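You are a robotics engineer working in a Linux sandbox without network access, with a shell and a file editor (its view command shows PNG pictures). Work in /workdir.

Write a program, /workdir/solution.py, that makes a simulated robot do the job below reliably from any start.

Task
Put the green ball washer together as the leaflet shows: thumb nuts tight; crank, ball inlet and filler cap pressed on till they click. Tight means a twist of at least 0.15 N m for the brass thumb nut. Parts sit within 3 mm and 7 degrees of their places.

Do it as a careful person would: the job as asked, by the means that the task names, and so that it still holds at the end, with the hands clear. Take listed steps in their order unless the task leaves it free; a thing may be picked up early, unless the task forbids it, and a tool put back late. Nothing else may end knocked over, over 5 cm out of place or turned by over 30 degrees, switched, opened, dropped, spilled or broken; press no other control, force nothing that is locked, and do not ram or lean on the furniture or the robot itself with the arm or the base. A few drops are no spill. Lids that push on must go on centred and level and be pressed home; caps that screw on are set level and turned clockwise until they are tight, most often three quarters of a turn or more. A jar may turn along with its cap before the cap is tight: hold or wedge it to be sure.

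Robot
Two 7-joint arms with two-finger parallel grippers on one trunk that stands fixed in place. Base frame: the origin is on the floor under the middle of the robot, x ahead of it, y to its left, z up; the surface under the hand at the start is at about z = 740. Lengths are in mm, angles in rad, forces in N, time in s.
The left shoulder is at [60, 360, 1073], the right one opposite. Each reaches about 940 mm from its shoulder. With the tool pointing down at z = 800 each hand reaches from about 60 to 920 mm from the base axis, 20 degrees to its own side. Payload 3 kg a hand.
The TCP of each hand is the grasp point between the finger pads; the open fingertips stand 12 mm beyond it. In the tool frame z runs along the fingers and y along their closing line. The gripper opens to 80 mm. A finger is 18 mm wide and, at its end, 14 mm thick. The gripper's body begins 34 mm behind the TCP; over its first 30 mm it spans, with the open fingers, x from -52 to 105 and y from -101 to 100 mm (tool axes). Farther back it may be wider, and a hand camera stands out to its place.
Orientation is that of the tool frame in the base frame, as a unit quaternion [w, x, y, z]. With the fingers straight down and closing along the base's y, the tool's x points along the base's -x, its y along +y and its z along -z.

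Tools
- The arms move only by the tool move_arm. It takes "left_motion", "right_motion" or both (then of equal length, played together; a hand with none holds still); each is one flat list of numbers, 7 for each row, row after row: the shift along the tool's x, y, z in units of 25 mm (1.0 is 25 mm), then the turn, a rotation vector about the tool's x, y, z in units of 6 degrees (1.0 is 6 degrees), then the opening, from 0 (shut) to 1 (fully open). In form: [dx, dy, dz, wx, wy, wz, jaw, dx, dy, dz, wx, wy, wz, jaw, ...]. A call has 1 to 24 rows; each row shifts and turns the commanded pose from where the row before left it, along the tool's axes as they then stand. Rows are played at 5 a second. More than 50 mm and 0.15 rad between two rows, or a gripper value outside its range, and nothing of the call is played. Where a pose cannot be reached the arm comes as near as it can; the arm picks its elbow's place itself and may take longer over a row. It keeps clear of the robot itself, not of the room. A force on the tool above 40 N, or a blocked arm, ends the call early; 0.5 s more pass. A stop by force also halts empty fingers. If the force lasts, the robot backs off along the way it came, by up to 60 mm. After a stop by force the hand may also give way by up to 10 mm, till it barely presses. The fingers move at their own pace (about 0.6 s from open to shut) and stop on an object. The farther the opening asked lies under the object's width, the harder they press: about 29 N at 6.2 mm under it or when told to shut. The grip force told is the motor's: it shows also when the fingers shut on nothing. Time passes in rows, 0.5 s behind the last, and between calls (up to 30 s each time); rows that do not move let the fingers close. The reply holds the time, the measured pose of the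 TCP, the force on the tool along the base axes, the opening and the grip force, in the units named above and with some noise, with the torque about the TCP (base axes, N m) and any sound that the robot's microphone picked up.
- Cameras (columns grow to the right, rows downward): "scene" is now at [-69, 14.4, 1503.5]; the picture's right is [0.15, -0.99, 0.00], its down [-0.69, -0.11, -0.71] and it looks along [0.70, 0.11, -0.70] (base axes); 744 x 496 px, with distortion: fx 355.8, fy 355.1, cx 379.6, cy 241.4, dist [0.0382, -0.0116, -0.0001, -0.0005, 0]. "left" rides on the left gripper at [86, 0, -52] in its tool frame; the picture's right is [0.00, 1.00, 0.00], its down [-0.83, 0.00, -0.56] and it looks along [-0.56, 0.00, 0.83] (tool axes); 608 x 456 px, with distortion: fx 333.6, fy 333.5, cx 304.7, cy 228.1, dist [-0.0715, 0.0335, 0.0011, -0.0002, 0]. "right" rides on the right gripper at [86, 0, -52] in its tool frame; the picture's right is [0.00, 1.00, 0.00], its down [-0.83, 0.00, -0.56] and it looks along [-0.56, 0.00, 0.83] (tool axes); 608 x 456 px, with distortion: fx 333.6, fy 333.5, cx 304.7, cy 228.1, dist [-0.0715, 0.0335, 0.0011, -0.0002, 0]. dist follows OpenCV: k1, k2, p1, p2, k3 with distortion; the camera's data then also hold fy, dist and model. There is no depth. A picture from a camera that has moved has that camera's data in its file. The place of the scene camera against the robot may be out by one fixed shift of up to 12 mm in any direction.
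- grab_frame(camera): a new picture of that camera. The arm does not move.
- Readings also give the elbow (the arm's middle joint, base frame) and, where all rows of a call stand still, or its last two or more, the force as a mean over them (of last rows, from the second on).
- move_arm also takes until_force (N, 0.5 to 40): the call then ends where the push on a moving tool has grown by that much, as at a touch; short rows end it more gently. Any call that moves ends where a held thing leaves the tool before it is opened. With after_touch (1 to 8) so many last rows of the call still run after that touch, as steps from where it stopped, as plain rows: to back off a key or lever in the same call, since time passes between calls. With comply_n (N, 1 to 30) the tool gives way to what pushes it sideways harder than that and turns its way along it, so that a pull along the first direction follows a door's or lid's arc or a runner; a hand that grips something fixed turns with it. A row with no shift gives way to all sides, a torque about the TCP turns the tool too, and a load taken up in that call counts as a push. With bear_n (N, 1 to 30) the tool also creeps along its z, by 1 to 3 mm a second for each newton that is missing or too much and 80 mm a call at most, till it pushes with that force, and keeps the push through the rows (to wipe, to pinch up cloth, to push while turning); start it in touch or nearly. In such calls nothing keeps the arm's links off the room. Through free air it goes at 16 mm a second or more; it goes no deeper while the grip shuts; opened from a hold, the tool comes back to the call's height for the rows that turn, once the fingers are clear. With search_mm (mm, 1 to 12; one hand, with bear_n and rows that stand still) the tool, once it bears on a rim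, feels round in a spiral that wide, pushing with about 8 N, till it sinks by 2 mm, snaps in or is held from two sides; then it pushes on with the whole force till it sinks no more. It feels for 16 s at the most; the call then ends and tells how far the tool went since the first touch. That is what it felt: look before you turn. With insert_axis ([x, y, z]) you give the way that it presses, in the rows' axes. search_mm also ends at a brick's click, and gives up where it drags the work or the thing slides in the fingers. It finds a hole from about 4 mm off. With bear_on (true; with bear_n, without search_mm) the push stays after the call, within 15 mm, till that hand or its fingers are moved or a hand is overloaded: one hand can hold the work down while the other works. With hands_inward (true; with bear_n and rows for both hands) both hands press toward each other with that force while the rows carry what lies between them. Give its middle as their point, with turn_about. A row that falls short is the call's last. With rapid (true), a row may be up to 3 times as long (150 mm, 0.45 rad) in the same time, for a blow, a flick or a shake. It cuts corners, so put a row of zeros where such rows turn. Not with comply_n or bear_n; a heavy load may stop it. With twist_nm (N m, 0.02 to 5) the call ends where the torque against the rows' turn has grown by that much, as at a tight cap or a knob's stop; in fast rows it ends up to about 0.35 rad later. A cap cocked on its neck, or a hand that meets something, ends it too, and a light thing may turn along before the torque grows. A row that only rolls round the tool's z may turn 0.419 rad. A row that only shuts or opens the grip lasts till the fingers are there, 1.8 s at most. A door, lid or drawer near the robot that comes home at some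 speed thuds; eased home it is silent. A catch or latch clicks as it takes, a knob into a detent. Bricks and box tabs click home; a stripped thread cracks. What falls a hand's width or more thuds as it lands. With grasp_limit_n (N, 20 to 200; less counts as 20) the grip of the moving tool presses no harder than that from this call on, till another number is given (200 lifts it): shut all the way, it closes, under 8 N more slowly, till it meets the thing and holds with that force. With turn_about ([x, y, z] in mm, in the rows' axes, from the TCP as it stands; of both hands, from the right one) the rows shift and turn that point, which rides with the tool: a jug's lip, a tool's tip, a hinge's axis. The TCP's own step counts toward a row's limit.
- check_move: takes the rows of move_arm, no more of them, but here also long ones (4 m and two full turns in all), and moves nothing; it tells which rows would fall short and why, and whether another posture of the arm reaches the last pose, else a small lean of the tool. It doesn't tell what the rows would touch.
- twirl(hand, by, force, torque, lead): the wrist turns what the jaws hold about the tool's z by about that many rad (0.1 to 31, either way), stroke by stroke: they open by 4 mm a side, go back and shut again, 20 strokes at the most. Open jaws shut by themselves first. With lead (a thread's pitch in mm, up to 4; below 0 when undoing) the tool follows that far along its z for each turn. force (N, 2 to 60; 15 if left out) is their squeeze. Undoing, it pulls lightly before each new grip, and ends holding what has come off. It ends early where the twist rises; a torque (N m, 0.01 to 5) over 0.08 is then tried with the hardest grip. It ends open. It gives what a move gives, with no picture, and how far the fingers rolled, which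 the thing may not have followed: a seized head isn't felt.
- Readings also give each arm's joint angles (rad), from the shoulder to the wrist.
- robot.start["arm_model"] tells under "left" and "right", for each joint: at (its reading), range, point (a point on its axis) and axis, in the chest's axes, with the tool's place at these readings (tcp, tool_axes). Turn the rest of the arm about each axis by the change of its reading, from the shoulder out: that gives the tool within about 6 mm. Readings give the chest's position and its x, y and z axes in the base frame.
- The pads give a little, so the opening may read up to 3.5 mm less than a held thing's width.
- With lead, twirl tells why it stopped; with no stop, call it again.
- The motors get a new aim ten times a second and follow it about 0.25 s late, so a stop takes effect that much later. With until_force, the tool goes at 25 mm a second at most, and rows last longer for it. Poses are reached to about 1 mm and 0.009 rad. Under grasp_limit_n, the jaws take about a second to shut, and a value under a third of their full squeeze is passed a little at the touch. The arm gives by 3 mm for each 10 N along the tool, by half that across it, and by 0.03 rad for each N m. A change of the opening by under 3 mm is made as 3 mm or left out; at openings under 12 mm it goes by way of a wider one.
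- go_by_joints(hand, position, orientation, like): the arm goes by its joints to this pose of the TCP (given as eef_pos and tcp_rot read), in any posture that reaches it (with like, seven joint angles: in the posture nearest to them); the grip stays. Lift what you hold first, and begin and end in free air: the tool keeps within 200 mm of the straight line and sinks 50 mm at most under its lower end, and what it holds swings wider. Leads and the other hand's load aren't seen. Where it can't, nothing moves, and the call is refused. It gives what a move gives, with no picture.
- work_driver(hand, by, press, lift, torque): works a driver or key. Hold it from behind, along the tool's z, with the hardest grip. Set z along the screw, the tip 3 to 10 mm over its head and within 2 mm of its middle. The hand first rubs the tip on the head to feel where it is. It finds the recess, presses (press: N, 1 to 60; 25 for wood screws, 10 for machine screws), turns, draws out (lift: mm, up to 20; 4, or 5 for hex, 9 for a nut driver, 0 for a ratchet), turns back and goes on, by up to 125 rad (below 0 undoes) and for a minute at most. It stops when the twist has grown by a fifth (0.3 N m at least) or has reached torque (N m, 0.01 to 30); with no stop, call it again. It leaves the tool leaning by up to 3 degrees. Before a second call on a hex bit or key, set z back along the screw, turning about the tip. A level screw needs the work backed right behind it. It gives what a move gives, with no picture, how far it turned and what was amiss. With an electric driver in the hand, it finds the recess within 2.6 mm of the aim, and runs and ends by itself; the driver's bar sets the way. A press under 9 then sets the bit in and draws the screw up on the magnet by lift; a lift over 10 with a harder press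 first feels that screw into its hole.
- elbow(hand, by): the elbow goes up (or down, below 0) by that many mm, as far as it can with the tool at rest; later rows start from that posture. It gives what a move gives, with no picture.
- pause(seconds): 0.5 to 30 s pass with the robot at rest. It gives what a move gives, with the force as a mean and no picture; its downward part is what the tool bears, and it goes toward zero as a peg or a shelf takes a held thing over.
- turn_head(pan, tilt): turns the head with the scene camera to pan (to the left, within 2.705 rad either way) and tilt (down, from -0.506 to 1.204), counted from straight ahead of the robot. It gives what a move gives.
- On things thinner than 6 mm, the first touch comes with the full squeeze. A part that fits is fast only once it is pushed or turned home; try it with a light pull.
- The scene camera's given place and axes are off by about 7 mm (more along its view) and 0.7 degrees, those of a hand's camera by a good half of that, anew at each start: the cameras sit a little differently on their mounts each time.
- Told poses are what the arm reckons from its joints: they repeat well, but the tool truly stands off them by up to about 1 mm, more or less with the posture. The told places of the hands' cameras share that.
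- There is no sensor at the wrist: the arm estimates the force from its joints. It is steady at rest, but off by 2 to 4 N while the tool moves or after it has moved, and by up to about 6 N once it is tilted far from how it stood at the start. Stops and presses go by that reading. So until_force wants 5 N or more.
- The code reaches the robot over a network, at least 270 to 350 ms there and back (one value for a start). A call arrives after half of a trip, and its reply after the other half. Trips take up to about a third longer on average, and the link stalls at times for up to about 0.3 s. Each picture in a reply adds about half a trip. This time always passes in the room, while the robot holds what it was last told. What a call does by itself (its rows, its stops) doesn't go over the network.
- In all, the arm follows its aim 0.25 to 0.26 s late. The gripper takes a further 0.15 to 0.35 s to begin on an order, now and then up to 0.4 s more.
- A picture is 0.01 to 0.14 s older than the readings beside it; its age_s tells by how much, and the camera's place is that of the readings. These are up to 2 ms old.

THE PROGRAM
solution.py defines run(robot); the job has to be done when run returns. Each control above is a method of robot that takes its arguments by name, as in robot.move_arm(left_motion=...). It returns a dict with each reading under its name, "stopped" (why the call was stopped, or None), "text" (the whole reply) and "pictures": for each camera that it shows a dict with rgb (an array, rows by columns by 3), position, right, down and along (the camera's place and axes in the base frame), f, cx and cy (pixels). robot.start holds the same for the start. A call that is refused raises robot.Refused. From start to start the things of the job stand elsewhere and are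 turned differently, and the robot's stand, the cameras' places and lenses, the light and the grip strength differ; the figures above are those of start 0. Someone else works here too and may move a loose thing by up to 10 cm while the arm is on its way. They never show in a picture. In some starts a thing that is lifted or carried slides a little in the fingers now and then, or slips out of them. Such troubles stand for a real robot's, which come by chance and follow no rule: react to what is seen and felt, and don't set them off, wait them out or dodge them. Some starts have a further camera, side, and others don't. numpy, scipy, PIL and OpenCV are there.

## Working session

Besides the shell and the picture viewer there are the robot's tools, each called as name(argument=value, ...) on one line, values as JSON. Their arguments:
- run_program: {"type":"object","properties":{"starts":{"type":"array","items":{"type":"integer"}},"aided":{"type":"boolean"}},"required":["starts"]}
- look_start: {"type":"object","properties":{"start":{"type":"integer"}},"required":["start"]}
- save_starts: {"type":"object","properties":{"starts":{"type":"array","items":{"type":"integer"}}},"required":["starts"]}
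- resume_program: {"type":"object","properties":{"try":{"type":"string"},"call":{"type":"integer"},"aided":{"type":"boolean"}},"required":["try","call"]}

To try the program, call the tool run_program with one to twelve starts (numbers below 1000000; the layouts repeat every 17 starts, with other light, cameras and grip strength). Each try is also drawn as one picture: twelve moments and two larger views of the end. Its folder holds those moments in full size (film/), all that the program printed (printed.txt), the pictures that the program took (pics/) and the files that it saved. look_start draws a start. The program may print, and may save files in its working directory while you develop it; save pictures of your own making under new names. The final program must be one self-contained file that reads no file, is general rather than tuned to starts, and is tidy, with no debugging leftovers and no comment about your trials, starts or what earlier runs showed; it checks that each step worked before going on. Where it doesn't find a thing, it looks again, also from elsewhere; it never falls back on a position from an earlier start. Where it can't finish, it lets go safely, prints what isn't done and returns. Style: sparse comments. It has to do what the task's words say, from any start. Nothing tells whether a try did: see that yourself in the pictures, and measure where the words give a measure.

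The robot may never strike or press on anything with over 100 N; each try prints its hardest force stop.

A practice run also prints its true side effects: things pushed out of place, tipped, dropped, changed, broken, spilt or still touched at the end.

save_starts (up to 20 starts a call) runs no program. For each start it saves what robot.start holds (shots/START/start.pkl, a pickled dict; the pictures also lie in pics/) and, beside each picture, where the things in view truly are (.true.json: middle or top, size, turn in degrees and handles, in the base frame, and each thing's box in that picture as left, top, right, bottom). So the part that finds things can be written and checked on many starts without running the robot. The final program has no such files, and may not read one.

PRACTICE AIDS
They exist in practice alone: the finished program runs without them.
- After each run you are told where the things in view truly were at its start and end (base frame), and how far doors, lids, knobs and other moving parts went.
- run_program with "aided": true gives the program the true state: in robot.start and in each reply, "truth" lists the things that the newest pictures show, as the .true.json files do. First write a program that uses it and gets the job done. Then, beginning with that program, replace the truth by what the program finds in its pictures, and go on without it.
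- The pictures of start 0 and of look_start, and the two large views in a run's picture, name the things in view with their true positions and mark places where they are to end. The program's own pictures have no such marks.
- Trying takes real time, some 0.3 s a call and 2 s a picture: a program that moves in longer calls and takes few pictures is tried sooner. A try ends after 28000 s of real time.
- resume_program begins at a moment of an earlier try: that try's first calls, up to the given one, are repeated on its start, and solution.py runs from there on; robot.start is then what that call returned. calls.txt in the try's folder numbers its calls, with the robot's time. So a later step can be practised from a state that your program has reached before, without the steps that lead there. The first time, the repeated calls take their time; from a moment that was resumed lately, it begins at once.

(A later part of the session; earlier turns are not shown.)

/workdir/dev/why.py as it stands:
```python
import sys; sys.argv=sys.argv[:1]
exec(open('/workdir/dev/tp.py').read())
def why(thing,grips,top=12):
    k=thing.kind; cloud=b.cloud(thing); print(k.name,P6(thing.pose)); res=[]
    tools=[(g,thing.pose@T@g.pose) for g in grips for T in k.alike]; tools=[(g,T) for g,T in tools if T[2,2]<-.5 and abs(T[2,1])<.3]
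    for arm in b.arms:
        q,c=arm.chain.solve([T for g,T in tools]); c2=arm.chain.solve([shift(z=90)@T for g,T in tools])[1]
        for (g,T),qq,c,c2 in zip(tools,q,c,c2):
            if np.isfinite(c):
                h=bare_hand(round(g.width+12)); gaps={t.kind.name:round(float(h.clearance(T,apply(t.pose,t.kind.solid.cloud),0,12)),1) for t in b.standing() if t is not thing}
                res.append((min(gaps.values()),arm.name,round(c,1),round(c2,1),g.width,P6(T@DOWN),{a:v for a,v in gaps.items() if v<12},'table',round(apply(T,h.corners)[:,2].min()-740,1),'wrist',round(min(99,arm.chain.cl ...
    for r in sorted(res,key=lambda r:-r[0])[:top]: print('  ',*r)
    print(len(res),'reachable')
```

```bash
cd /workdir; cat src/i_job.py
```

```text
# ---------------------------------------------------------------- handling parts

class Job:
    def __init__(self, robot):
        self.bench = Bench(robot)
        self.seats = leaflet_order()

    def prepare(self):
        bench = self.bench
        bench.find_fixtures()
        for arm in bench.arms[::-1]:
            bench.calibrate(arm)
            bench.survey(arm, 0, 2)
        for arm in bench.arms:
            bench.survey(arm, 2, None)

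    def home(self, seat, out=0.0):
        return self.bench.tub.pose @ shift(*out * seat.way) @ seat.pose

    # ------------------------------------------------------------ taking and leaving

    def fetch(self, plan):
        """Looks closely at a plan's part and picks it up. Tells whether it was still there."""
        bench, arm, grip, kind = self.bench, plan.arm, plan.grip, plan.thing.kind
        hover = shift(z=max(45, bench.level + CLEAR + 16 - plan.start.tool[2, 3])) @ plan.start.tool
        arm.jaw = min(80, grip.width + 12)
        bench.travel(arm, hover)
        expected, seen = plan.thing.middle, bench.observe(arm)
        if plan.thing in bench.things and plan.thing not in seen:
            raise Trouble(f'the {kind.name} is hidden from the hand')
        thing = next((t for t in seen if t.kind is kind and np.linalg.norm(t.middle - expected) < 10), None)
        pose = thing and kind.nearest(thing.pose, plan.start.pose)
        if thing is None or angle(pose, plan.start.pose) > 12:
            return False
        tool = pose @ grip.pose
        cloud = bench.cloud(thing)
        if room_for(bench, tool, arm.jaw, cloud)[1] < 1.5 or not arm.wrist_passes(cloud, (hover - tool)[2, 3]):
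            raise Trouble(f'there is no room to take the {kind.name}')
        arm.move(placed(tool, (*tool[:2, 3], arm.aim[2, 3])), 30)
        low = apply(tool, arm.hand.corners)[:, 2].min() < bench.level + 1.6
        if arm.feel(shift(z=3 * low) @ tool, 10) > 3:
            arm.move(hover, 40)
            raise Trouble(f'the hand met something at the {kind.name}')
        if low:
            arm.feel(shift(z=-2) @ tool, 6, 5)
        arm.set_jaw(0)
        if not (8 if grip.skewed else grip.width - 5) < arm.opening < grip.width + 3:
            arm.set_jaw(grip.width + 12)
            arm.move(hover, 40)
            raise Trouble(f'the fingers missed the {kind.name}')
        held = inv(arm.pose) @ pose
        arm.held, arm.grip, thing.state = thing, between(held, placed(inv(grip.pose), held[:3, 3]), 0.5), 'held'
        arm.grip[1, 3] = inv(grip.pose)[1, 3]
        arm.width, arm.least = grip.width, 2 if grip.skewed else 0.7 * grip.width - 1
        arm.origin, arm.first_look = Way(0, pose, arm.aim, False), None
        if plan.stop.seated:
            self.check_grip(arm, bench.look(arm))
        arm.rise(hover[2, 3] + 25 - arm.aim[2, 3])
        if plan.stop.seated:
            self.check_grip(arm, bench.look(arm))
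        return True

    def check_grip(self, arm, view):
        """Measures how the held part sits in the fingers. Its height in them is known, unless it has slid."""
        thing, solid, tool = arm.held, arm.held.kind.solid, inv(arm.mount)
        up, was = inv(view.pose)[:3, 2], tool @ arm.grip
        about = pose_of(apply(was, solid.middle), np.c_[np.cross(tool[:3, 1], up), tool[:3, 1], up])

        def fit(move, slack):
            T, share = fit_pose(view, thing, about @ move @ inv(about) @ was, slack, (7, 5, 3, 2, 2), about @ move)
            return share + likeness(view, thing, solid, T), T

        # A plate that is held by its edges is not squared up by the fingers.
        score, T = fit(UPRIGHT, (1.5, 0.3, 0.03, 0.3, 0.5, 2 if thing.kind in (PAD, SIGN) else 0.3))
        arm.first_look = arm.first_look or score
        moved = np.linalg.norm(apply(T, solid.middle) - about[:3, 3])
        if score < arm.first_look - 0.15 or score != arm.first_look and moved > 0.8:
            slid = [fit(shift(z=-slide) @ ry(swing), (0.3, 0.3, 2, 0.3, 3, 0.3)) for slide in range(0, 19, 3) for swing in (0, -8, 8)]
            score, T = max([(score, T), *slid], key=lambda f: f[0])
            print('   SLID', P6(inv(about) @ T @ inv(was) @ about), round(score, 2), 'first', round(arm.first_look, 2))  #dbg
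            note(view, thing, T, 'slid')  #dbg
            if score < 0.7 * arm.first_look or angle(T, was) > 10:
                raise Trouble(f'the {thing.kind.name} has shifted in the fingers')
        arm.grip = arm.mount @ T
        view.blockers[-1] = (thing, solid, T)

    def let_go(self, arm, pose, state):
        thing, arm.held = arm.held, None
        if thing.rest and pose is not arm.origin.pose:
            self.bench.leave_rest(thing)
        thing.pose, thing.state, thing.range = pose, state, np.inf

    def set_down(self, arm, way):
        bench, kind = self.bench, arm.held.kind
        bench.travel(arm, shift(z=CLEAR + 10) @ way.tool)
        if way is not arm.origin:
            bench.observe(arm)
            if arm.hand.clearance(shift(z=3) @ way.tool, bench.cloud(), -np.inf) < 1:
                raise Trouble(f'there is no room to set the {kind.name} down')
        arm.feel(shift(z=3) @ way.tool, 10)
        arm.feel(shift(z=-4) @ arm.aim, 6, 5)
        self.let_go(arm, way.pose, 'loose')
        arm.set_jaw(arm.width + 12)
        arm.rise(CLEAR)
        if kind.stands[0].pose[2, :3] @ way.pose[2, :3] < 0.9 or kind.stands[0].rest:
            bench.upset.add(kind)

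    def tidy(self, seat=None):
        """Clears up after a step that went wrong: notes where a part slipped out, or puts it back."""
        bench = self.bench
        for arm in bench.arms:
            if arm.held and not arm.lost_grip():
                arm.origin = arm.origin._replace(tool=arm.origin.pose @ inv(arm.grip))
                self.set_down(arm, arm.origin)
            elif arm.held:
                thing = arm.held
                self.let_go(arm, arm.pose @ arm.grip, 'seated')
                arm.rise(30)
                if seat and seat.way[2] and np.linalg.norm((thing.middle - apply(self.home(seat), thing.kind.solid.middle))[:2]) < 6:
                    thing.pose, seat.thing, seat.arm = self.home(seat), thing, arm
                else:
                    bench.lose(thing)

    def shove(self, place):
        """Drags the washer to a place by its rim or, once that is covered, by the lid's block or the ball inlet."""
        bench = self.bench
        handles = [(way.cost, *key, inv(bench.tub.pose) @ way.tool) for t in bench.assembly() if t.kind in (TUB, LID, INLET)
                   for key, way in ways_to(bench, t.kind, t.pose, bench.cloud(t), t.kind.grips).items()]
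        if not handles:
            raise Trouble('there is no hold on the washer')
        _, arm, grip, hold = min(handles, key=lambda handle: handle[0])
        bench.refind_washer(arm)
        arm.jaw = min(80, grip.width + 12)
        bench.travel(arm, bench.tub.pose @ hold)
        arm.set_jaw(0)
        start = arm.pose
        if arm.opening > 2:
            step = (place - bench.tub.pose)[:3, 3]
            arm.feel(shift(*step + 5 * unit(step)) @ arm.aim, 36, 12)
        bench.move_washer(shift(*(arm.pose - start)[:2, 3]))
        arm.set_jaw(grip.width + 12)
        arm.rise(40)
        bench.refind_washer(arm)

    def put_washer_back(self):
        bench = self.bench
        if bench.place is not None and distance(bench.tub.pose, bench.place) < 15:
            bench.place = None
        if bench.place is not None and slides_freely(bench, bench.place):
            self.shove(bench.place)
            return False
        return True

    # ------------------------------------------------------------ fitting

    def enter(self, arm, seat):
        """Brings the held part into its seat as far as it goes lightly; returns how far it is from home."""
        bench = self.bench
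        way = bench.tub.pose[:3, :3] @ seat.way

        def tool(out, aside=0 * Z):
            return shift(*bench.tub.pose[:3, :3] @ aside) @ self.home(seat, out) @ inv(arm.grip)

        def left():
            return (arm.pose - tool(0))[:3, 3] @ way

        def lookout():
            return shift(z=70 * (1 - seat.way[2])) @ tool(seat.entry + 10)

        bench.travel(arm, lookout())
        for attempt in range(3):
            for _ in range(3):
                view = bench.look(arm)
                self.check_grip(arm, view)
                if seat.kind is not LID and not bench.track_washer(view, seat.pose[:3, 3]):
                    bench.refind_washer(arm)
                    bench.travel(arm, lookout())
                elif distance(lookout(), arm.pose) > 2.5 or angle(lookout(), arm.pose) > 1.5:
                    arm.move(lookout(), 25)
                else:
                    break
            arm.line_up(tool(seat.entry + 3, seat.asides[seat.tries % len(seat.asides)]), way)
            seat.tries += 1
            rise = max(room_for(bench, tool(0), arm.width + 6, bench.cloud(), seat.drop)[0], seat.gap)
            goal = shift(*way * (rise - seat.entry - 3)) @ arm.aim
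            near = shift(*9 * way) @ goal
            arm.play(line(arm.aim, near, 25) + line(near, goal, 10), touching=True, until_force=8)
            print('   rise', rise, 'left', round(left(), 1))  #dbg
            if left() > max(rise + 2.5, seat.short) and seat.kind is not ROLLER:
                arm.search(-way, 3 + attempt)
                print('   SEARCHED', (arm.pose - tool(0))[:3, 3])  #dbg
                arm.feel(shift(*way * (rise - left())) @ arm.aim, 8, 10)
            if left() < max(rise + 2.5, seat.short):
                return left()
            arm.move(shift(*way * (seat.entry + 10 - left())) @ arm.aim, 25)
        raise Trouble(f'the {seat.name} does not go in')

    def insert(self, arm, seat):
        bench, arm.clicked = self.bench, False
        left = self.enter(arm, seat)
        if seat.kind is CRANK and not arm.clicked:
            self.squeeze_on(arm)
        elif seat.press and not arm.clicked:
            arm.feel(shift(z=-22) @ arm.aim, 25, 10)
            print('   pressed', (arm.pose @ arm.grip - self.home(seat))[:3, 3], arm.clicked)  #dbg
        seat.thing, seat.arm, seat.fast = arm.held, arm, seat.press and arm.clicked
        self.let_go(arm, self.home(seat), 'seated')
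        if seat.kind is NUT and arm.pose[2, 2] < -0.998:
            seat.fast = self.screw(arm, seat, left)
        arm.set_jaw(arm.width + 6)
        arm.rise(seat.entry + 25 - left)

    def squeeze_on(self, arm):
        """Presses the held crank on while the left hand backs the far end of the axle, so that the tub stays."""
        bench, helper = self.bench, self.bench.arms[0]
        way = bench.tub.pose[:3, 1]
        back = bench.tub.pose @ shift(0, 61, 67.4) @ rz(90) @ ry(35) @ DOWN @ shift(-9, 0, -12)
        helper.jaw = 0
        bench.travel(helper, shift(*9 * way) @ back, alone=False)
        helper.feel(shift(*-3 * way) @ back, 5, 8)
        for force in (16, 25, 33):
            if not arm.clicked:
                arm.feel(shift(*24 * way) @ arm.aim, force, 6)
                print('   pressed', force, (inv(bench.tub.pose) @ arm.pose @ arm.grip)[:3, 3], arm.clicked)  #dbg
        helper.move(shift(*9 * way) @ helper.aim, 25)
        helper.rise(70)
        if not arm.clicked:
            arm.feel(shift(*-28 * way) @ arm.aim, 30)
            raise Trouble('the crank does not click')

    def inspect(self, seat):
        """The pose in which a part is seen at its seat. That it sits wrongly is only believed from a second view."""
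        bench, arm, thing, solid = self.bench, seat.arm, seat.thing, seat.kind.solid

        def fit(guess, doubt):
            T = view.local(guess)
            about = placed(view.local(bench.tub.pose), apply(T, solid.middle))
            T, share = fit_pose(view, thing, T, (*0.5 + 2.5 * np.abs(seat.way), 1, 1, 1), (5, 3, 2), about)
            return share + likeness(view, thing, solid, T) - doubt, view.pose @ T

        for yaw in (None, 0, 60, -60):
            thing.pose = self.home(seat)
            if yaw is None or bench.stand_off(arm, thing.middle, 190, yaw):
                view = bench.look(arm)
                if not bench.track_washer(view, seat.pose[:3, 3]) and yaw == 0:
                    bench.refind_washer(arm)
                    continue
                fits = [fit(self.home(seat, out), 0.004 * out) for out in np.arange(0, max(seat.drop, seat.short) + 5, 4)]
                fits += [fit(bench.tub.pose @ seat.usual @ fault, 0.06) for fault in seat.faults]
                score, pose = max(fits, key=lambda f: f[0])
                note(view, thing, view.local(pose), 'seat')  #dbg
                print('   seated', round(score, 2), P6(inv(self.home(seat) @ shift(*solid.middle)) @ pose @ shift(*solid.middle)), seat.fast, np.round([f[0] for f in fits[len(fits) - len(seat.faults):]], 2))  #dbg
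                if seat.fast or score > 1.3 and (yaw is not None or self.in_line(seat, pose)):
                    return pose
        bench.lose(thing)
        seat.thing = None
        raise Trouble(f'the {seat.name} is not in its seat')

    def height(self, seat, pose):
        """How far out of its seat a part stands at a pose."""
        middle = seat.kind.solid.middle
        return (apply(pose, middle) - apply(self.home(seat), middle)) @ self.bench.tub.pose[:3, :3] @ seat.way

    def in_line(self, seat, pose):
        home = self.home(seat)
        return angle(seat.kind.nearest(pose, home), home) < 3.2 and self.height(seat, pose) > -3.3

    def secure(self, seat):
        """Sees that a part is home, pressing or turning it if need be. One that stays out counts as loose again."""
        fastened = seat.press or seat.kind is NUT
        for force in (28, 36, 0) if seat.press else (10, 15, 0):
            pose = self.inspect(seat)
            out, in_line = self.height(seat, pose), self.in_line(seat, pose)
            if seat.fast or in_line and out < 2.2 and not (fastened and force):
                seat.done = True
                return
            if not force or not in_line and not fastened or seat.kind is ROLLER:
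                break
            if seat.kind is NUT:
                self.screw_on(seat, max(out, 0))
            else:
                self.push(seat, force, max(out, 0))
        seat.thing.pose, seat.thing.state = pose, 'loose'
        raise Trouble(f'the {seat.name} does not sit right')

    def push(self, seat, force, out):
        """Presses a part home with the fingertips."""
        arm, thing = seat.arm, seat.thing
        corners = apply(thing.pose, seat.kind.solid.corners)
        top = corners[corners[:, 2] > corners[:, 2].max() - 0.5].mean(0)
        tool = placed(thing.pose @ inv(arm.grip), top) @ shift(z=-12)
        arm.jaw, arm.clicked = 41 if seat.kind is INLET else 0, False
        self.bench.travel(arm, shift(z=out + 12) @ tool)
        arm.feel(shift(z=-15 if seat.press else 0) @ tool, force, 10)
        print('   PUSHED', (arm.pose - tool)[:3, 3], arm.clicked)  #dbg
        seat.fast = seat.press and arm.clicked
        arm.rise(out + 32)
        arm.set_jaw(60)

    def screw_on(self, seat, high):
        """Takes hold of a nut that is on its stud, with the hand that suits best, and tightens it."""
        bench = self.bench
        ways = ways_to(bench, NUT, self.home(seat), bench.cloud(seat.thing), NUT.grips, seat)
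        (arm, _), way = min(ways.items(), key=lambda item: item[1].cost)
        seat.arm, arm.jaw, arm.grip = arm, 32, inv(way.tool) @ self.home(seat)
        bench.travel(arm, shift(z=high + 18) @ way.tool)
        bench.track_washer(bench.look(arm), seat.pose[:3, 3])
        arm.feel(self.home(seat, high) @ inv(arm.grip), 8)
        seat.fast = self.screw(arm, seat, high)
        arm.set_jaw(28)
        arm.rise(35)

    def screw(self, arm, seat, high):
        """Turns a nut down its stud, stroke by stroke; tells whether it got tight."""
        nut = arm.pose @ arm.grip
        axis, start = shift(*nut[:3, 3]), placed(arm.pose, (*arm.pose[:2, 3], (self.home(seat) @ inv(arm.grip))[2, 3]))

        def tool(turned, down):
            return shift(z=max(high - down, 1)) @ axis @ rz(turned) @ inv(axis) @ start

        def stroke(stop, step, lead):
            turns = np.linspace(now, stop, 1 + int(np.ceil(abs(stop - now) / step)))
            return [tool(turned, down + lead * (now - turned) / 360) for turned in turns]

        first, last = swing_of(self.bench, arm, lambda turned: tool(turned, high), seat.thing)
        print('   swing', first, last)  #dbg
        now, down, pries = 0, 0.0, 0
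        while down < high + 3 and first - last >= 50 and pries < 2:
            if now - last < min(90, first - last):
                arm.jaw = 30
                if arm.play([arm.aim] + stroke(first, 21, 0)[1:], rapid=True):
                    break
                now = first
            arm.jaw, stop = 0, last
            if down < high:
                stop = max(last, now - 360 * (high + 0.1 - down))
                if arm.play([arm.aim] + stroke(stop, 21, 1)[1:], touching=True, rapid=True):
                    break
            else:
                pries += self.count_pries(arm, stroke(stop, 11, 1), 2 - pries)
            if arm.opening < 15:
                return False
            now, down = stop, down + (now - stop) / 360
        return pries == 2

    @staticmethod
    def count_pries(arm, poses, most):
        """Turns on in small steps. Once a nut holds out against the full grip, each of its corners pries the fingers apart."""
        least, pries = np.inf, 0
        for pose in poses:
            if pries < most and least > 15:
                arm.play([pose], touching=True, rapid=True)
                print('      M', arm.moment[2], arm.opening)  #dbg
                pries, least = (pries + 1, arm.opening) if arm.opening > least + 0.5 else (pries, min(least, arm.opening))
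        return pries

    # ------------------------------------------------------------ the whole job

    def make_way(self, seat):
        """Moves the washer aside if that lets a hand get at a part; tells whether it did."""
        place = better_place(self.bench, seat)
        if place is not None:
            self.shove(place)
            self.bench.shunned.clear()
        return place is not None

    def carry(self, seat):
        """Takes a part to its seat, or one stage nearer to it."""
        bench = self.bench
        if seat.kind in bench.missing() and seat.searches < 2:
            bench.seek(seat.kind)
            seat.searches += seat.kind in bench.missing()
        if not bench.loose(seat.kind):
            raise (Trouble if seat.searches < 2 else Stuck)(f'no {seat.kind.name} was found')
        plan = plan_for(bench, seat)
        if (plan is None or plan.grip.skewed and bench.shunned.total() >= 8) and self.make_way(seat):
            return
        if plan is None:
            seat.dead_ends += 1
            if seat.dead_ends > 1:
                raise Stuck(f'there is no way to bring the {seat.kind.name} to its seat')
            bench.look_anew(seat.kind)
            return
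        try:
            if plan.stop.seated:
                seat.pose = inv(bench.tub.pose) @ plan.stop.pose
            # The lid in the hand hides the tub, which is therefore looked at before.
            if seat.kind is LID:
                bench.refind_washer(plan.arm)
            if self.fetch(plan):
                self.insert(plan.arm, seat) if plan.stop.seated else self.set_down(plan.arm, plan.stop)
        except Trouble:
            if not (plan.arm.held and plan.arm.lost_grip()):
                bench.shunned[plan.arm, plan.grip] += 4
            raise

    def install(self, seat):
        self.tidy(seat)
        if not (seat.thing and seat.thing.state == 'seated'):
            self.carry(seat)
        if seat.thing and seat.thing.state == 'seated':
            self.secure(seat)
        return seat.done

    def assemble(self):
        if not keep_trying(self.prepare, 3):
            raise Stuck('the table could not be surveyed')
        for seat in self.seats:
            self.bench.shunned.clear()
            if not keep_trying(lambda: self.install(seat), 14):
                raise Stuck(f'the {seat.name} could not be fitted')
            keep_trying(self.put_washer_back, 2)

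    def lay_down(self, arm):
        """Lowers a part that cannot be put back till it rests on whatever is below, and lets go."""
        lowest = apply(arm.aim @ arm.grip, arm.held.kind.solid.corners)[:, 2].min()
        arm.feel(shift(z=self.bench.level - lowest) @ arm.aim, 6)
        self.let_go(arm, arm.pose @ arm.grip, 'loose')
        arm.set_jaw(arm.width + 12)
        arm.rise(CLEAR)

    def withdraw(self):
        keep_trying(self.tidy, 2)
        for arm in self.bench.arms:
            if arm.held:
                self.lay_down(arm)
        keep_trying(self.put_washer_back, 2)
        for arm in self.bench.arms:
            self.bench.park(arm)


def keep_trying(step, tries):
    """Runs a step till it neither meets trouble nor returns False; tells whether it got through."""
    for _ in range(tries):
        try:
            if step() is not False:
                return True
        except (Trouble, ValueError, cv2.error) as trouble:
            print(f'Trouble: {trouble}.')
            if not isinstance(trouble, Trouble): print('!!', traceback.format_exc()[-900:])  #dbg
    return False


def run(robot):
    job = Job(robot)
    try:
        job.assemble()
    except Stuck as stuck:
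        print(f'Stopped: {stuck}.')
    keep_trying(job.withdraw, 3)
    undone = [seat.name for seat in job.seats if not seat.done]
    unsure = [seat.name for seat in job.seats if seat.done and (seat.press or seat.kind is NUT) and not seat.fast]
    if undone:
        print('Not fitted: ' + ', '.join(undone) + '.')
    if unsure:
        print('In place, but not felt tight or heard to click: ' + ', '.join(unsure) + '.')
    if not undone and not unsure:
        print('Done: the ball washer is put together.')
```

```bash
cd /workdir; cat dev/log.sh; cat dev/harness.py; cat dev/cs.py; cat dev/st.py; ls runs/034_start138
```

```text
#!/bin/bash
# log.sh RUN [from-regex] : compact log
sed -n "/${2:-=====}/,\$p" /workdir/runs/$1*/log.txt | grep -v ' pic ' | sed "s/{'until_force': \([0-9.]*\)}/u\1/; s/ q3 [-0-9.]*//; s/ move / /; s/, / /g; s/  */ /g" | cut -c1-${W:-190}
# ======== DEV HARNESS ========
import pickle, time, io, base64, sys, traceback, os
np.set_printoptions(suppress=True, precision=2, linewidth=200)
KINDS = {k.name: k for k in list(globals().values()) if isinstance(k, Kind)}
PICS = []
_print = print
_log = open('log.txt', 'w')
def print(*a, file=None, **k):
    _print(*a, file=_log, flush=True, **k)
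    if a and str(a[0]).startswith(('END', '!!', 'Not', 'Done')): _print(*a, **k)
VERBOSE = globals().get('VERBOSE', 1)
def P6(T): return f"[{T[0,3]:.1f} {T[1,3]:.1f} {T[2,3]:.1f} | " + ' '.join(f'{a:.1f}' for a in np.degrees(rotvec(T))) + ']'
class Overtime(BaseException): pass
T0 = time.time()
def watchdog():
    if time.time() - T0 > 4200 or time.process_time() > 1500: raise Overtime()
_spot = spot
def spot(*a):
    watchdog(); return _spot(*a)
_ways_to = ways_to
def ways_to(*a, **k):
    watchdog(); return _ways_to(*a, **k)
class Spy:
    def __init__(s, robot, n=0):
        s.r = robot; s.start = robot.start; s.Refused = robot.Refused; s.n = n; s.t = 0; s.truth = robot.start.get('truth'); s.hard = 0
    def __getattr__(s, name):
        f = getattr(s.r, name)
        def call(**k):
            watchdog(); o = f(**k); s.n += 1
            s.t = o.get('t', s.t)
            if o.get('truth'): s.truth = o['truth']
            if name == 'grab_frame':
                o['pictures'][k['camera']]['no'] = s.n; PICS.append(s.n)
                if VERBOSE: print(f"  #{s.n} pic {k['camera']}")
            elif 'left_eef_pos' in o:
                h = k.get('hand') or ('left' if 'left_motion' in k else 'right')
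                extra = {a: (round(b, 3) if isinstance(b, float) else b) for a, b in k.items() if 'motion' not in a and a not in ('hand', 'like', 'position', 'orientation')}
                lines = [l for l in o['text'].split('\n') if not l.startswith(('t:', 'left_', 'right_', 'chest', 'head', 'stops so')) and 'joints allow' not in l and l.strip()]
                if VERBOSE or o['stopped'] or lines:
                    print(f"  #{s.n} {s.t:.0f}s {name[:4]} {h[0]} n{len(k.get(h + '_motion', [])) // 7} {o[h + '_eef_pos']} F{o[h + '_wrist_force']} {'M' + str(o[h + '_moment']) if 'twist_nm' in k or name != 'move_arm' else ''} o{o[h + '_opening']} g{o[h + '_finger_force']} q3 {o[h + '_joint angles'][2]:.1f}", extra or '', ' '.join(lines).replace('the force on the tool changed by as much as was asked; the commanded pose now lies on the row', 'TOUCH').replace("'s line, as far along as the tool got", '')[:400])
            return o
        return call
class Pk(pickle.Pickler):
    def persistent_id(s, o):
        if isinstance(o, Kind): return 'K' + o.name
        if isinstance(o, Spy): return 'robot'
        if isinstance(o, type) and o.__name__ in globals() and globals()[o.__name__] is o and o.__name__ not in ('Rotation',): return 'C' + o.__name__
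def checkpoint(obj, spy, tag):
    obj.bench.shunned.clear(); b = io.BytesIO(); Pk(b).dump((spy.n, obj)); open(f'state_{spy.n:04d}_{tag}.pkl', 'wb').write(b.getvalue())
def restore(data, spy):
    class U(pickle.Unpickler):
        def persistent_load(s, i): return spy if i == 'robot' else KINDS[i[1:]] if i[0] == 'K' else globals()[i[1:]]
    n, obj = U(io.BytesIO(data)).load(); spy.n = n
    return obj
_vinit = View.__init__
def _v(self, picture, *a):
    _vinit(self, picture, *a); self.no = picture.get('no', 0)
View.__init__ = _v
FITS = []; QUIET = [0]
def note(view, thing, T, tag=''):
    FITS.append((view.no, thing.kind.name, T, tag, [(getattr(getattr(o, 'kind', None), 'name', 'finger'), B) for o, s, B in view.blockers if o is not thing]))
_fit_pose = fit_pose
def fit_pose(view, thing, T, *a, **k):
    R, share = _fit_pose(view, thing, T, *a, **k)
    QUIET[0] = sys._getframe(1).f_code.co_name == 'fit' and (sys._getframe(2).f_code.co_name == 'inspect' or max(a[0][:3]) > 1.6)
    if not QUIET[0]: note(view, thing, R, f'{share:.2f}')
    m = shift(*thing.kind.solid.middle)
    if VERBOSE and not QUIET[0]: print(f"     fit {thing.kind.name} {P6(inv(T @ m) @ R @ m)} share {share:.2f} like {likeness(view, thing, thing.kind.solid, R):.2f}")
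    return R, share
def spotted(view, matches):
    ms = sorted(matches, key=lambda m: -m.colour - m.share)
    if ms and ms[0].colour + ms[0].share > 1.0:
        t, c, e = ms[0]; up = lambda t: np.round(t.pose[2, :3]).astype(int)
        other = next((m for m in ms if np.linalg.norm(m.thing.middle - t.middle) < 25 and ((up(m.thing) != up(t)).any() or angle(t.kind.nearest(m.thing.pose, t.pose), t.pose) > 20)), None)
        print(f"     spot {t.kind.name} {t.middle.round(1)} up {up(t)} yaw {heading(t.pose):.0f} {c:.2f}+{e:.2f} vis {in_sight(view, None, t.kind.solid, t.pose):.2f} range {np.linalg.norm(t.middle - view.pose[:3, 3]):.0f}", f'next {up(other.thing)} {other.colour:.2f}+{other.share:.2f}' if other else '')
        note(view, t, view.local(t.pose), f'spot {c:.2f}+{e:.2f}')
_observe = Bench.observe
def _o(self, arm, *a, **k):
    before = {t: t.middle for t in self.things}; t0 = time.process_time()
    r = _observe(self, arm, *a, **k)
    print(f"     observe {time.process_time() - t0:.1f}s", ' '.join(f"{t.kind.name.split()[-1][:4]}{np.linalg.norm(t.middle - before[t]):.1f}" if t in before else '+' + t.kind.name for t in r), ' '.join(f'LOST {t.kind.name} {p}' for t, p in before.items() if not any(u.kind is t.kind and np.linalg.norm(u.middle - p) < 6 for u in self.things)))
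    return r
Bench.observe = _o
_cal = Bench.calibrate
_fit_edges = fit_edges
def fit_edges(sightings, slack, *a, **k):
    x, sh = _fit_edges(sightings, slack, *a, **k)
    if len(slack) >= 10: print('     joint', x[:10], np.round(sh, 2))
    return x, sh
def _c(self, arm):
    r = _cal(self, arm); print('CAL', arm.name, P6(arm.camera_error), arm.bias, 'tub', P6(self.tub.pose), 'leaflet', P6(self.leaflet.pose)); return r
Bench.calibrate = _c
_plan_for = plan_for
def plan_for(bench, seat):
    t0 = time.process_time(); p = _plan_for(bench, seat)
    if p is None: print(f'PLAN {seat.name} {time.process_time() - t0:.1f}s NONE'); return p
    print(f'PLAN {seat.name} {time.process_time() - t0:.1f}s', f"cost {p.cost:.1f} {p.arm.name} w{p.grip.width}{' skewed' * p.grip.skewed} {'' if p.stop.seated else 'STOPOVER'} tool {P6(p.start.tool @ DOWN)} -> {P6(p.stop.tool @ DOWN)}")
    return p
_shove = Job.shove
def _s(self, place):
    print('SHOVE', P6(self.bench.tub.pose), '->', P6(place)); _shove(self, place); print('  shoved', P6(self.bench.tub.pose))
Job.shove = _s
CASES = []; JOB = []
_look = Bench.look
def _l(self, arm):
    if JOB and sys._getframe(1).f_code.co_name != 'calibrate':
        b = io.BytesIO(); Pk(b).dump((JOB[0], arm, sys._getframe(1).f_locals.get('seat'))); CASES.append((self.robot.n + 1, sys._getframe(1).f_code.co_name, b.getvalue()))
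    return _look(self, arm)
Bench.look = _l
def run(robot):
    global T0; T0 = time.time(); spy = Spy(robot); t0 = time.time(); c0 = time.process_time()
    try:
        if 'STATE' in globals():
            now = robot.start if 'left_eef_pos' in robot.start else None
            gap = lambda d: sum(np.linalg.norm(a.pose[:3, 3] - now[a.name + '_eef_pos']) for a in restore(base64.b64decode(d), spy).bench.arms)
            obj = restore(base64.b64decode(min(STATE, key=gap) if now else STATE[0]), spy)
            for arm in obj.bench.arms:
                was = arm.pose
                if 'left_eef_pos' in robot.start: arm.read(robot.start)
                else: arm.read(robot.pause(seconds=0.5)); spy.n += 1
                assert distance(was, arm.pose) < 3, f'replay drifted {arm.name} {distance(was, arm.pose):.0f}'
            obj.seats = [a if a.done else b for a, b in zip(obj.seats, leaflet_order())]
            resumed(obj, spy)
        else:
            main(spy)
    except (Exception, Overtime):
        print('!!', traceback.format_exc()[-900:])
    L = open('log.txt').readlines()
    _print('TROUBLES', [l.strip()[9:-1] for l in L if l.startswith('Trouble')], {k: n for k in ('STOPOVER', 'SHOVE', 'SEARCHED', 'PUSHED', 'SLID', 'LOST') for n in [sum(k in l for l in L)] if n})
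    pickle.dump((PICS, FITS), open('fits.pkl', 'wb')); pickle.dump(CASES, open('cases.pkl', 'wb'))
    print(f'END calls {spy.n} robot time {spy.t:.0f} real {time.time() - t0:.0f} cpu {time.process_time() - c0:.0f}')
SEATS = globals().get('SEATS', (0, 99))
def extra(j): pass
def work(j, spy):
    try:
      for i, s in enumerate(j.seats[:SEATS[1]]):
        if not s.done:
            print('=====', s.name); j.bench.shunned.clear()
            if not keep_trying(lambda: j.install(s), 14): break
            keep_trying(j.put_washer_back, 2)
            checkpoint(j, spy, f's{i}')
      extra(j)
    except Stuck as e: print('!! Stuck', e)
    keep_trying(j.withdraw, 3)
    print('Not fitted', [s.name for s in j.seats if not s.done], 'unsure', [s.name for s in j.seats if s.done and (s.press or s.kind is NUT) and not s.fast])
def main(spy):
    j = Job(spy); JOB[:] = [j]
    if keep_trying(j.prepare, 3): checkpoint(j, spy, 'survey'); work(j, spy)
def resumed(j, spy): JOB[:] = [j]; work(j, spy)
"""for no,who,(job,arm,seat) in cases(run): replay of looks"""
exec(open('/workdir/dev/st.py').read())
sys.path.insert(0,'/workdir/dev'); from tru import truth
def cases(run,who=None,nos=None):
    for d in sorted(glob.glob(f'/workdir/runs/{run}*')):
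        pics,_=pickle.load(open(d+'/fits.pkl','rb'))
        files=[f[:-4] for f in sorted(glob.glob(d+'/pics/*.png'),key=lambda f:int(f.split('/')[-1].split('_')[0])) if not f.split('/')[-1].startswith('000')]
        files=dict(zip(pics[::-1],files[::-1]))
        for no,caller,data in pickle.load(open(d+'/cases.pkl','rb')):
            if who and caller not in who or nos and no not in nos or no not in files: continue
            class Fake:
                f=files[no]
                def grab_frame(s,camera):
                    p=json.load(open(s.f+'.json')); p['rgb']=cv2.imread(s.f+'.png')[...,::-1].copy(); return {'pictures':{camera:p}}
            class U(pickle.Unpickler):
                def persistent_load(s,i): return Fake() if i=='robot' else KINDS[i[1:]] if i[0]=='K' else globals()[i[1:]]
            yield int(d.split('start')[-1]),no,caller,*U(io.BytesIO(data)).load()
def crop(v,items,size=420,text='',me=None,margin=25,colours=False):
    pts=[]
    for solid,T in items:
        q=apply(T,solid.seen_edges(inv(T)[:3,3])[0]); pts.append(v.project(q[v.shows(q,me)]))
    uv=np.concatenate(pts); al=np.concatenate([v.project(apply(T,s.corners)) for s,T in items])
    lo,hi=al.min(0)-margin,al.max(0)+margin; k=size/(hi-lo).max()
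    im=cv2.warpAffine(PAL[v.colours] if colours else bright(v),np.array([[-k,0,hi[0]*k],[0,-k,hi[1]*k]]),(size,size),flags=cv2.INTER_NEAREST if colours else cv2.INTER_CUBIC)
    for P,c in zip(pts,((0,0,255),(0,255,0),(255,0,255))):
        for p in P: cv2.circle(im,tuple(np.round((hi-p)*k*16).astype(int)),11,c,-1,cv2.LINE_AA,4)
    cv2.putText(im,text,(3,14),0,.45,(0,255,255),1); return im
_cases=cases; _HUE={}
def cases(run,who=None,nos=None):
    for c in _cases(run,who,nos):
        st,job=c[0],c[3]
        for arm in job.bench.arms:
            if not hasattr(arm,'hue'):
                if (st,arm.name) not in _HUE:
                    f=[f for f in sorted(glob.glob(f'/workdir/runs/{run[:3]}_start{st}/pics/*{arm.name}*.png')) if not f.split('/')[-1].startswith('000')][0]
                    p=json.load(open(f[:-4]+'.json')); p['rgb']=cv2.imread(f)[...,::-1].copy(); v=View(p); v.colours; _HUE[st,arm.name]=v.hue
                arm.hue=_HUE[st,arm.name]
        yield c
"""load(run,tag): job from a checkpoint"""
import sys; _a=sys.argv; sys.argv=sys.argv[:1]
exec(open('/workdir/dev/why.py').read()); sys.argv=_a
import io
KINDS={k.name:k for k in list(globals().values()) if isinstance(k,Kind)}
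def load(run,tag):
    f=glob.glob(f'/workdir/runs/{run}*/state_*_{tag}.pkl')[0]
    class U(pickle.Unpickler):
        def persistent_load(s,i): return None if i=='robot' else KINDS[i[1:]] if i[0]=='K' else globals()[i[1:]]
    return U(open(f,'rb')).load()[1]
calls.txt
cases.pkl
film
film.png
fits.pkl
log.txt
pics
printed.txt
solution.py
state_0050_survey.pkl
state_0073_s0.pkl
state_0092_s1.pkl
state_0125_s2.pkl
state_0160_s3.pkl
state_0178_s4.pkl
state_0197_s5.pkl
state_0230_s6.pkl
state_0255_s7.pkl
state_0276_s8.pkl
state_0324_s9.pkl
state_0377_s10.pkl
state_0432_s11.pkl
state_0733_s12.pkl
state_0756_s13.pkl
state_0775_s14.pkl
state_0793_s15.pkl
```

```bash
cd /workdir; grep -n "Trouble\|^==\|swing\|not felt" runs/034_start138/log.txt | cut -c1-200 | tail -50
```

```text
33:Trouble: the views of the tub do not agree.
127:===== far brush pad
164:===== near brush pad
194:===== right lower bearing
247:===== left lower bearing
301:===== roller
330:===== right upper bearing
362:===== left upper bearing
412:===== crank
448:===== lid
481:===== near right thumb nut
503:   swing 70.0 -170.0
553:===== near left thumb nut
581:   swing 160.0 -80.0
631:===== far left thumb nut
671:   swing 70.0 -170.0
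709:===== far right thumb nut
724:Trouble: the thumb nut slipped out of the fingers.
766:   swing 70.0 -60.0
1020:   swing 70.0 -60.0
1271:===== filler cap
1307:===== ball inlet
1338:===== sign
```

```bash
cd /workdir; W=150 dev/log.sh 034_start138 "===== far right thumb" | sed -n '1,95p'
```

```text
===== far right thumb nut
PLAN far right thumb nut 0.4s cost 21.5 right w22 tool [638.2 -265.1 757.8 | 2.1 -15.9 14.9] -> [796.1 -11.5 862.6 | 4.4 -15.6 31.1]
 #433 1024s l n20 [430.9 471.8 1020.9] F[1.1 -1.0 -1.9] o28.1 g0.0 
 #434 1028s r n13 [637.1 -265.0 840.9] F[-0.2 -0.4 -1.0] o33.7 g0.1 
 observe 0.1s nut1.7 
 #436 1030s r n1 [636.9 -266.5 841.3] F[0.4 1.2 0.2] o33.7 g0.1 
 #437 1034s r n17 [635.6 -267.2 758.6] F[0.2 -0.5 -0.2] o33.7 g0.2 u10 
 #438 1035s r n1 [635.7 -267.4 758.3] F[0.5 -1.4 0.1] o19.5 g32.7 
 fit thumb nut [-1.2 -0.0 -0.0 | -0.0 -0.1 0.0] share 0.64 like 0.50
 #440 1039s r n12 [636.3 -267.2 866.8] F[0.0 0.6 -1.3] o19.5 g31.8 
 fit thumb nut [-0.1 -0.0 -0.0 | -0.0 0.1 0.0] share 0.55 like 0.47
 #442 1040s r n15 [636.5 -267.1 887.3] F[-0.4 1.5 -0.4] o0.0 g25.2 heard: thud stopped in row 3 (right hand): the held thing left the tool; the comman
Trouble: the thumb nut slipped out of the fingers.
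 #443 1042s r n5 [636.5 -267.6 917.4] F[1.8 -0.8 -1.2] o0.0 g25.4 
 #444 1044s r n6 [598.6 -265.3 933.7] F[-0.6 -0.8 -1.7] o79.9 g0.0 
 spot thumb nut [ 629.1 -268.7 746.6] up [0 0 1] yaw 0 0.69+0.90 vis 1.00 range 262 next [-1 0 0] 0.73+0.61
 observe 0.2s +thumb nut 
PLAN far right thumb nut 0.4s cost 21.7 right w22 tool [629.1 -268.7 757.8 | 2.1 -15.9 14.9] -> [796.1 -11.5 862.6 | 4.4 -15.6 31.1]
 #446 1047s r n6 [629.2 -269.1 841.6] F[0.3 0.2 -0.2] o34.3 g0.1 
 spot thumb nut [ 628.7 -269.3 746.6] up [0 0 1] yaw 0 0.81+0.84 vis 1.00 range 142 next [-1 0 0] 0.77+0.50
 observe 0.3s +thumb nut 
 #448 1049s r n1 [628.5 -269.2 841.6] F[-0.4 0.3 -1.7] o34.3 g0.0 
 #449 1053s r n17 [628.1 -269.5 757.8] F[-1.1 -0.8 -1.2] o34.3 g0.0 u10 
 #450 1055s r n1 [628.0 -269.4 758.0] F[-1.0 -0.7 -1.1] o20.8 g31.4 
 fit thumb nut [-1.2 -0.1 -0.0 | 0.0 -0.0 -0.0] share 0.69 like 0.49
 #452 1059s r n12 [627.9 -269.5 867.0] F[0.1 -0.4 -1.9] o20.8 g32.3 
 fit thumb nut [-0.8 -0.0 -0.0 | -0.0 0.4 0.0] share 0.61 like 0.44
 #454 1063s r n16 [796.6 -10.9 900.8] F[-0.8 -0.6 -1.2] o20.8 g32.0 
 #455 1065s r n4 [796.8 -11.2 884.4] F[-1.2 -1.7 0.1] o20.8 g32.0 u12.0 
 fit thumb nut [-0.1 0.3 -0.0 | 0.0 0.5 0.0] share 0.75 like 0.36
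 washer [-0.9 -1.37 0.05] [0.57 0.4 ]
 #457 1067s r n2 [795.9 -12.8 877.4] F[-1.5 -0.5 0.8] o20.8 g32.5 
 #458 1068s r n3 [796.3 -12.6 876.9] F[-1.8 1.2 -1.9] o20.8 g31.9 
 #459 1070s r n7 [796.9 -12.2 873.7] F[-0.9 0.7 -1.2] o20.8 g31.9 u8 stopped in row 6 (right hand): TOUCH
 rise 0.0 left 10.9
 #460 1076s r n3 [793.2 -13.0 862.5] F[1.5 -0.6 1.5] o20.8 g31.5 {'bear_n': 6 'search_mm': 3 'insert_axis': [0.29114111834180045 0.0006657809070007977
 SEARCHED [-3.05 -0.55 -0.34]
 #461 1078s r n1 [793.2 -13.0 862.5] F[1.2 -0.2 1.3] o20.8 g31.8 u8 
 #462 1079s r n1 [793.2 -13.0 862.5] F[1.4 0.1 1.2] o27.7 g0.0 
 #463 1081s r n8 [793.3 -13.0 900.8] F[0.3 -2.3 -1.6] o27.7 g0.0 
 washer [0.14 0.27 0.5 ] [0.67 0.43]
 seated 1.53 [-0.2 0.6 -1.2 | 0.2 0.0 -0.0] False []
 #465 1087s r n22 [430.3 -471.0 1020.2] F[-0.4 -0.2 -0.3] o27.7 g0.0 
 #466 1092s l n21 [796.1 -11.6 901.3] F[0.2 0.4 -1.4] o32.0 g0.1 
 #467 1094s l n5 [796.1 -12.2 880.8] F[-2.2 -0.1 -0.8] o32.0 g0.0 u12.0 
 washer [-0.04 1.06 -0.6 ] [0. 0.81]
 #469 1096s l n4 [795.8 -11.1 862.8] F[-2.4 -3.6 -0.8] o32.0 g0.0 u8 
 swing 70.0 -60.0
 #470 1098s l n5 [795.2 -12.9 863.5] F[-1.3 -0.6 -0.8] o29.0 g0.0 {'rapid': True} 
 #471 1100s l n1 [796.5 -10.3 863.4] F[-1.6 -1.9 -0.3] o20.5 g31.9 {'rapid': True} 
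 M 0.07 20.5
 #472 1101s l n1 [796.0 -10.8 863.5] F[3.6 -4.7 -0.8] o20.5 g32.3 {'rapid': True} 
 M 0.08 20.5
 #473 1102s l n1 [796.8 -10.8 863.5] F[2.8 -6.7 -0.5] o20.5 g32.4 {'rapid': True} 
 M 0.01 20.5
 #474 1103s l n1 [796.8 -11.3 863.5] F[2.7 -4.2 -1.2] o20.5 g31.5 {'rapid': True} 
 M 0.06 20.5
 #475 1104s l n1 [796.6 -11.8 863.5] F[1.6 -5.1 -2.5] o20.5 g32.1 {'rapid': True} 
 M 0.02 20.5
 #476 1105s l n1 [795.9 -11.5 863.6] F[-3.2 -4.9 0.0] o20.5 g31.2 {'rapid': True} 
 M -0.1 20.5
 #477 1106s l n1 [796.0 -11.9 863.6] F[-1.4 -4.7 -0.2] o19.8 g32.6 {'rapid': True} 
 M 0.15 19.8
 #478 1107s l n1 [795.6 -11.8 863.6] F[-2.5 -7.9 -0.7] o19.8 g32.1 {'rapid': True} 
 M 0.16 19.8
 #479 1108s l n1 [795.8 -12.0 863.6] F[-2.2 -5.8 -0.9] o19.8 g31.7 {'rapid': True} 
 M 0.02 19.8
 #480 1109s l n1 [795.7 -12.2 863.6] F[-3.6 -5.1 -2.1] o19.8 g31.9 {'rapid': True} 
 M 0.21 19.8
 #481 1110s l n1 [795.7 -12.2 863.5] F[-3.5 -5.6 -0.3] o19.8 g32.0 {'rapid': True} 
 M -0.03 19.8
 #482 1112s l n1 [795.3 -12.2 863.6] F[-3.8 -5.9 -0.3] o19.8 g31.7 {'rapid': True} 
 M 0.18 19.8
 #483 1112s l n1 [795.3 -12.2 863.6] F[-0.7 -7.9 -2.1] o19.8 g32.0 {'rapid': True} 
 M 0.23 19.8
 #484 1116s l n8 [796.2 -10.1 863.7] F[-0.1 -1.0 -2.2] o29.7 g0.2 {'rapid': True} 
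 #485 1118s l n1 [796.5 -10.0 864.0] F[-0.2 -0.8 -2.1] o20.5 g31.8 {'rapid': True} 
 M 0.01 20.5
 #486 1119s l n1 [795.7 -11.0 864.1] F[-1.6 0.4 -0.6] o20.1 g31.8 {'rapid': True} 
 M 0.06 20.1
 #487 1120s l n1 [796.4 -11.0 863.8] F[-0.9 -4.1 -0.6] o19.8 g31.9 {'rapid': True} 
 M 0.04 19.8
 #488 1121s l n1 [796.6 -11.3 863.8] F[-1.8 -3.1 0.1] o19.8 g32.4 {'rapid': True} 
 M 0.01 19.8
 #489 1122s l n1 [796.3 -11.9 864.1] F[0.3 -5.3 -0.6] o19.8 g32.2 {'rapid': True} 
 M 0.06 19.8
 #490 1123s l n1 [796.3 -12.1 864.0] F[-0.3 -5.8 -1.3] o19.8 g31.5 {'rapid': True} 
 M 0.13 19.8
 #491 1124s l n1 [796.3 -12.4 864.0] F[1.7 -5.3 -0.9] o19.8 g32.1 {'rapid': True} 
 M 0.11 19.8
 #492 1125s l n1 [795.9 -12.3 863.8] F[3.1 -5.7 0.3] o19.8 g31.8 {'rapid': True} 
 M 0.15 19.8
 #493 1126s l n1 [795.4 -12.6 863.8] F[0.9 -5.8 0.1] o19.8 g31.6 {'rapid': True} 
 M -0.04 19.8
 #494 1127s l n1 [795.7 -12.8 863.9] F[-2.1 -4.2 -1.8] o19.8 g31.8 {'rapid': True} 
```

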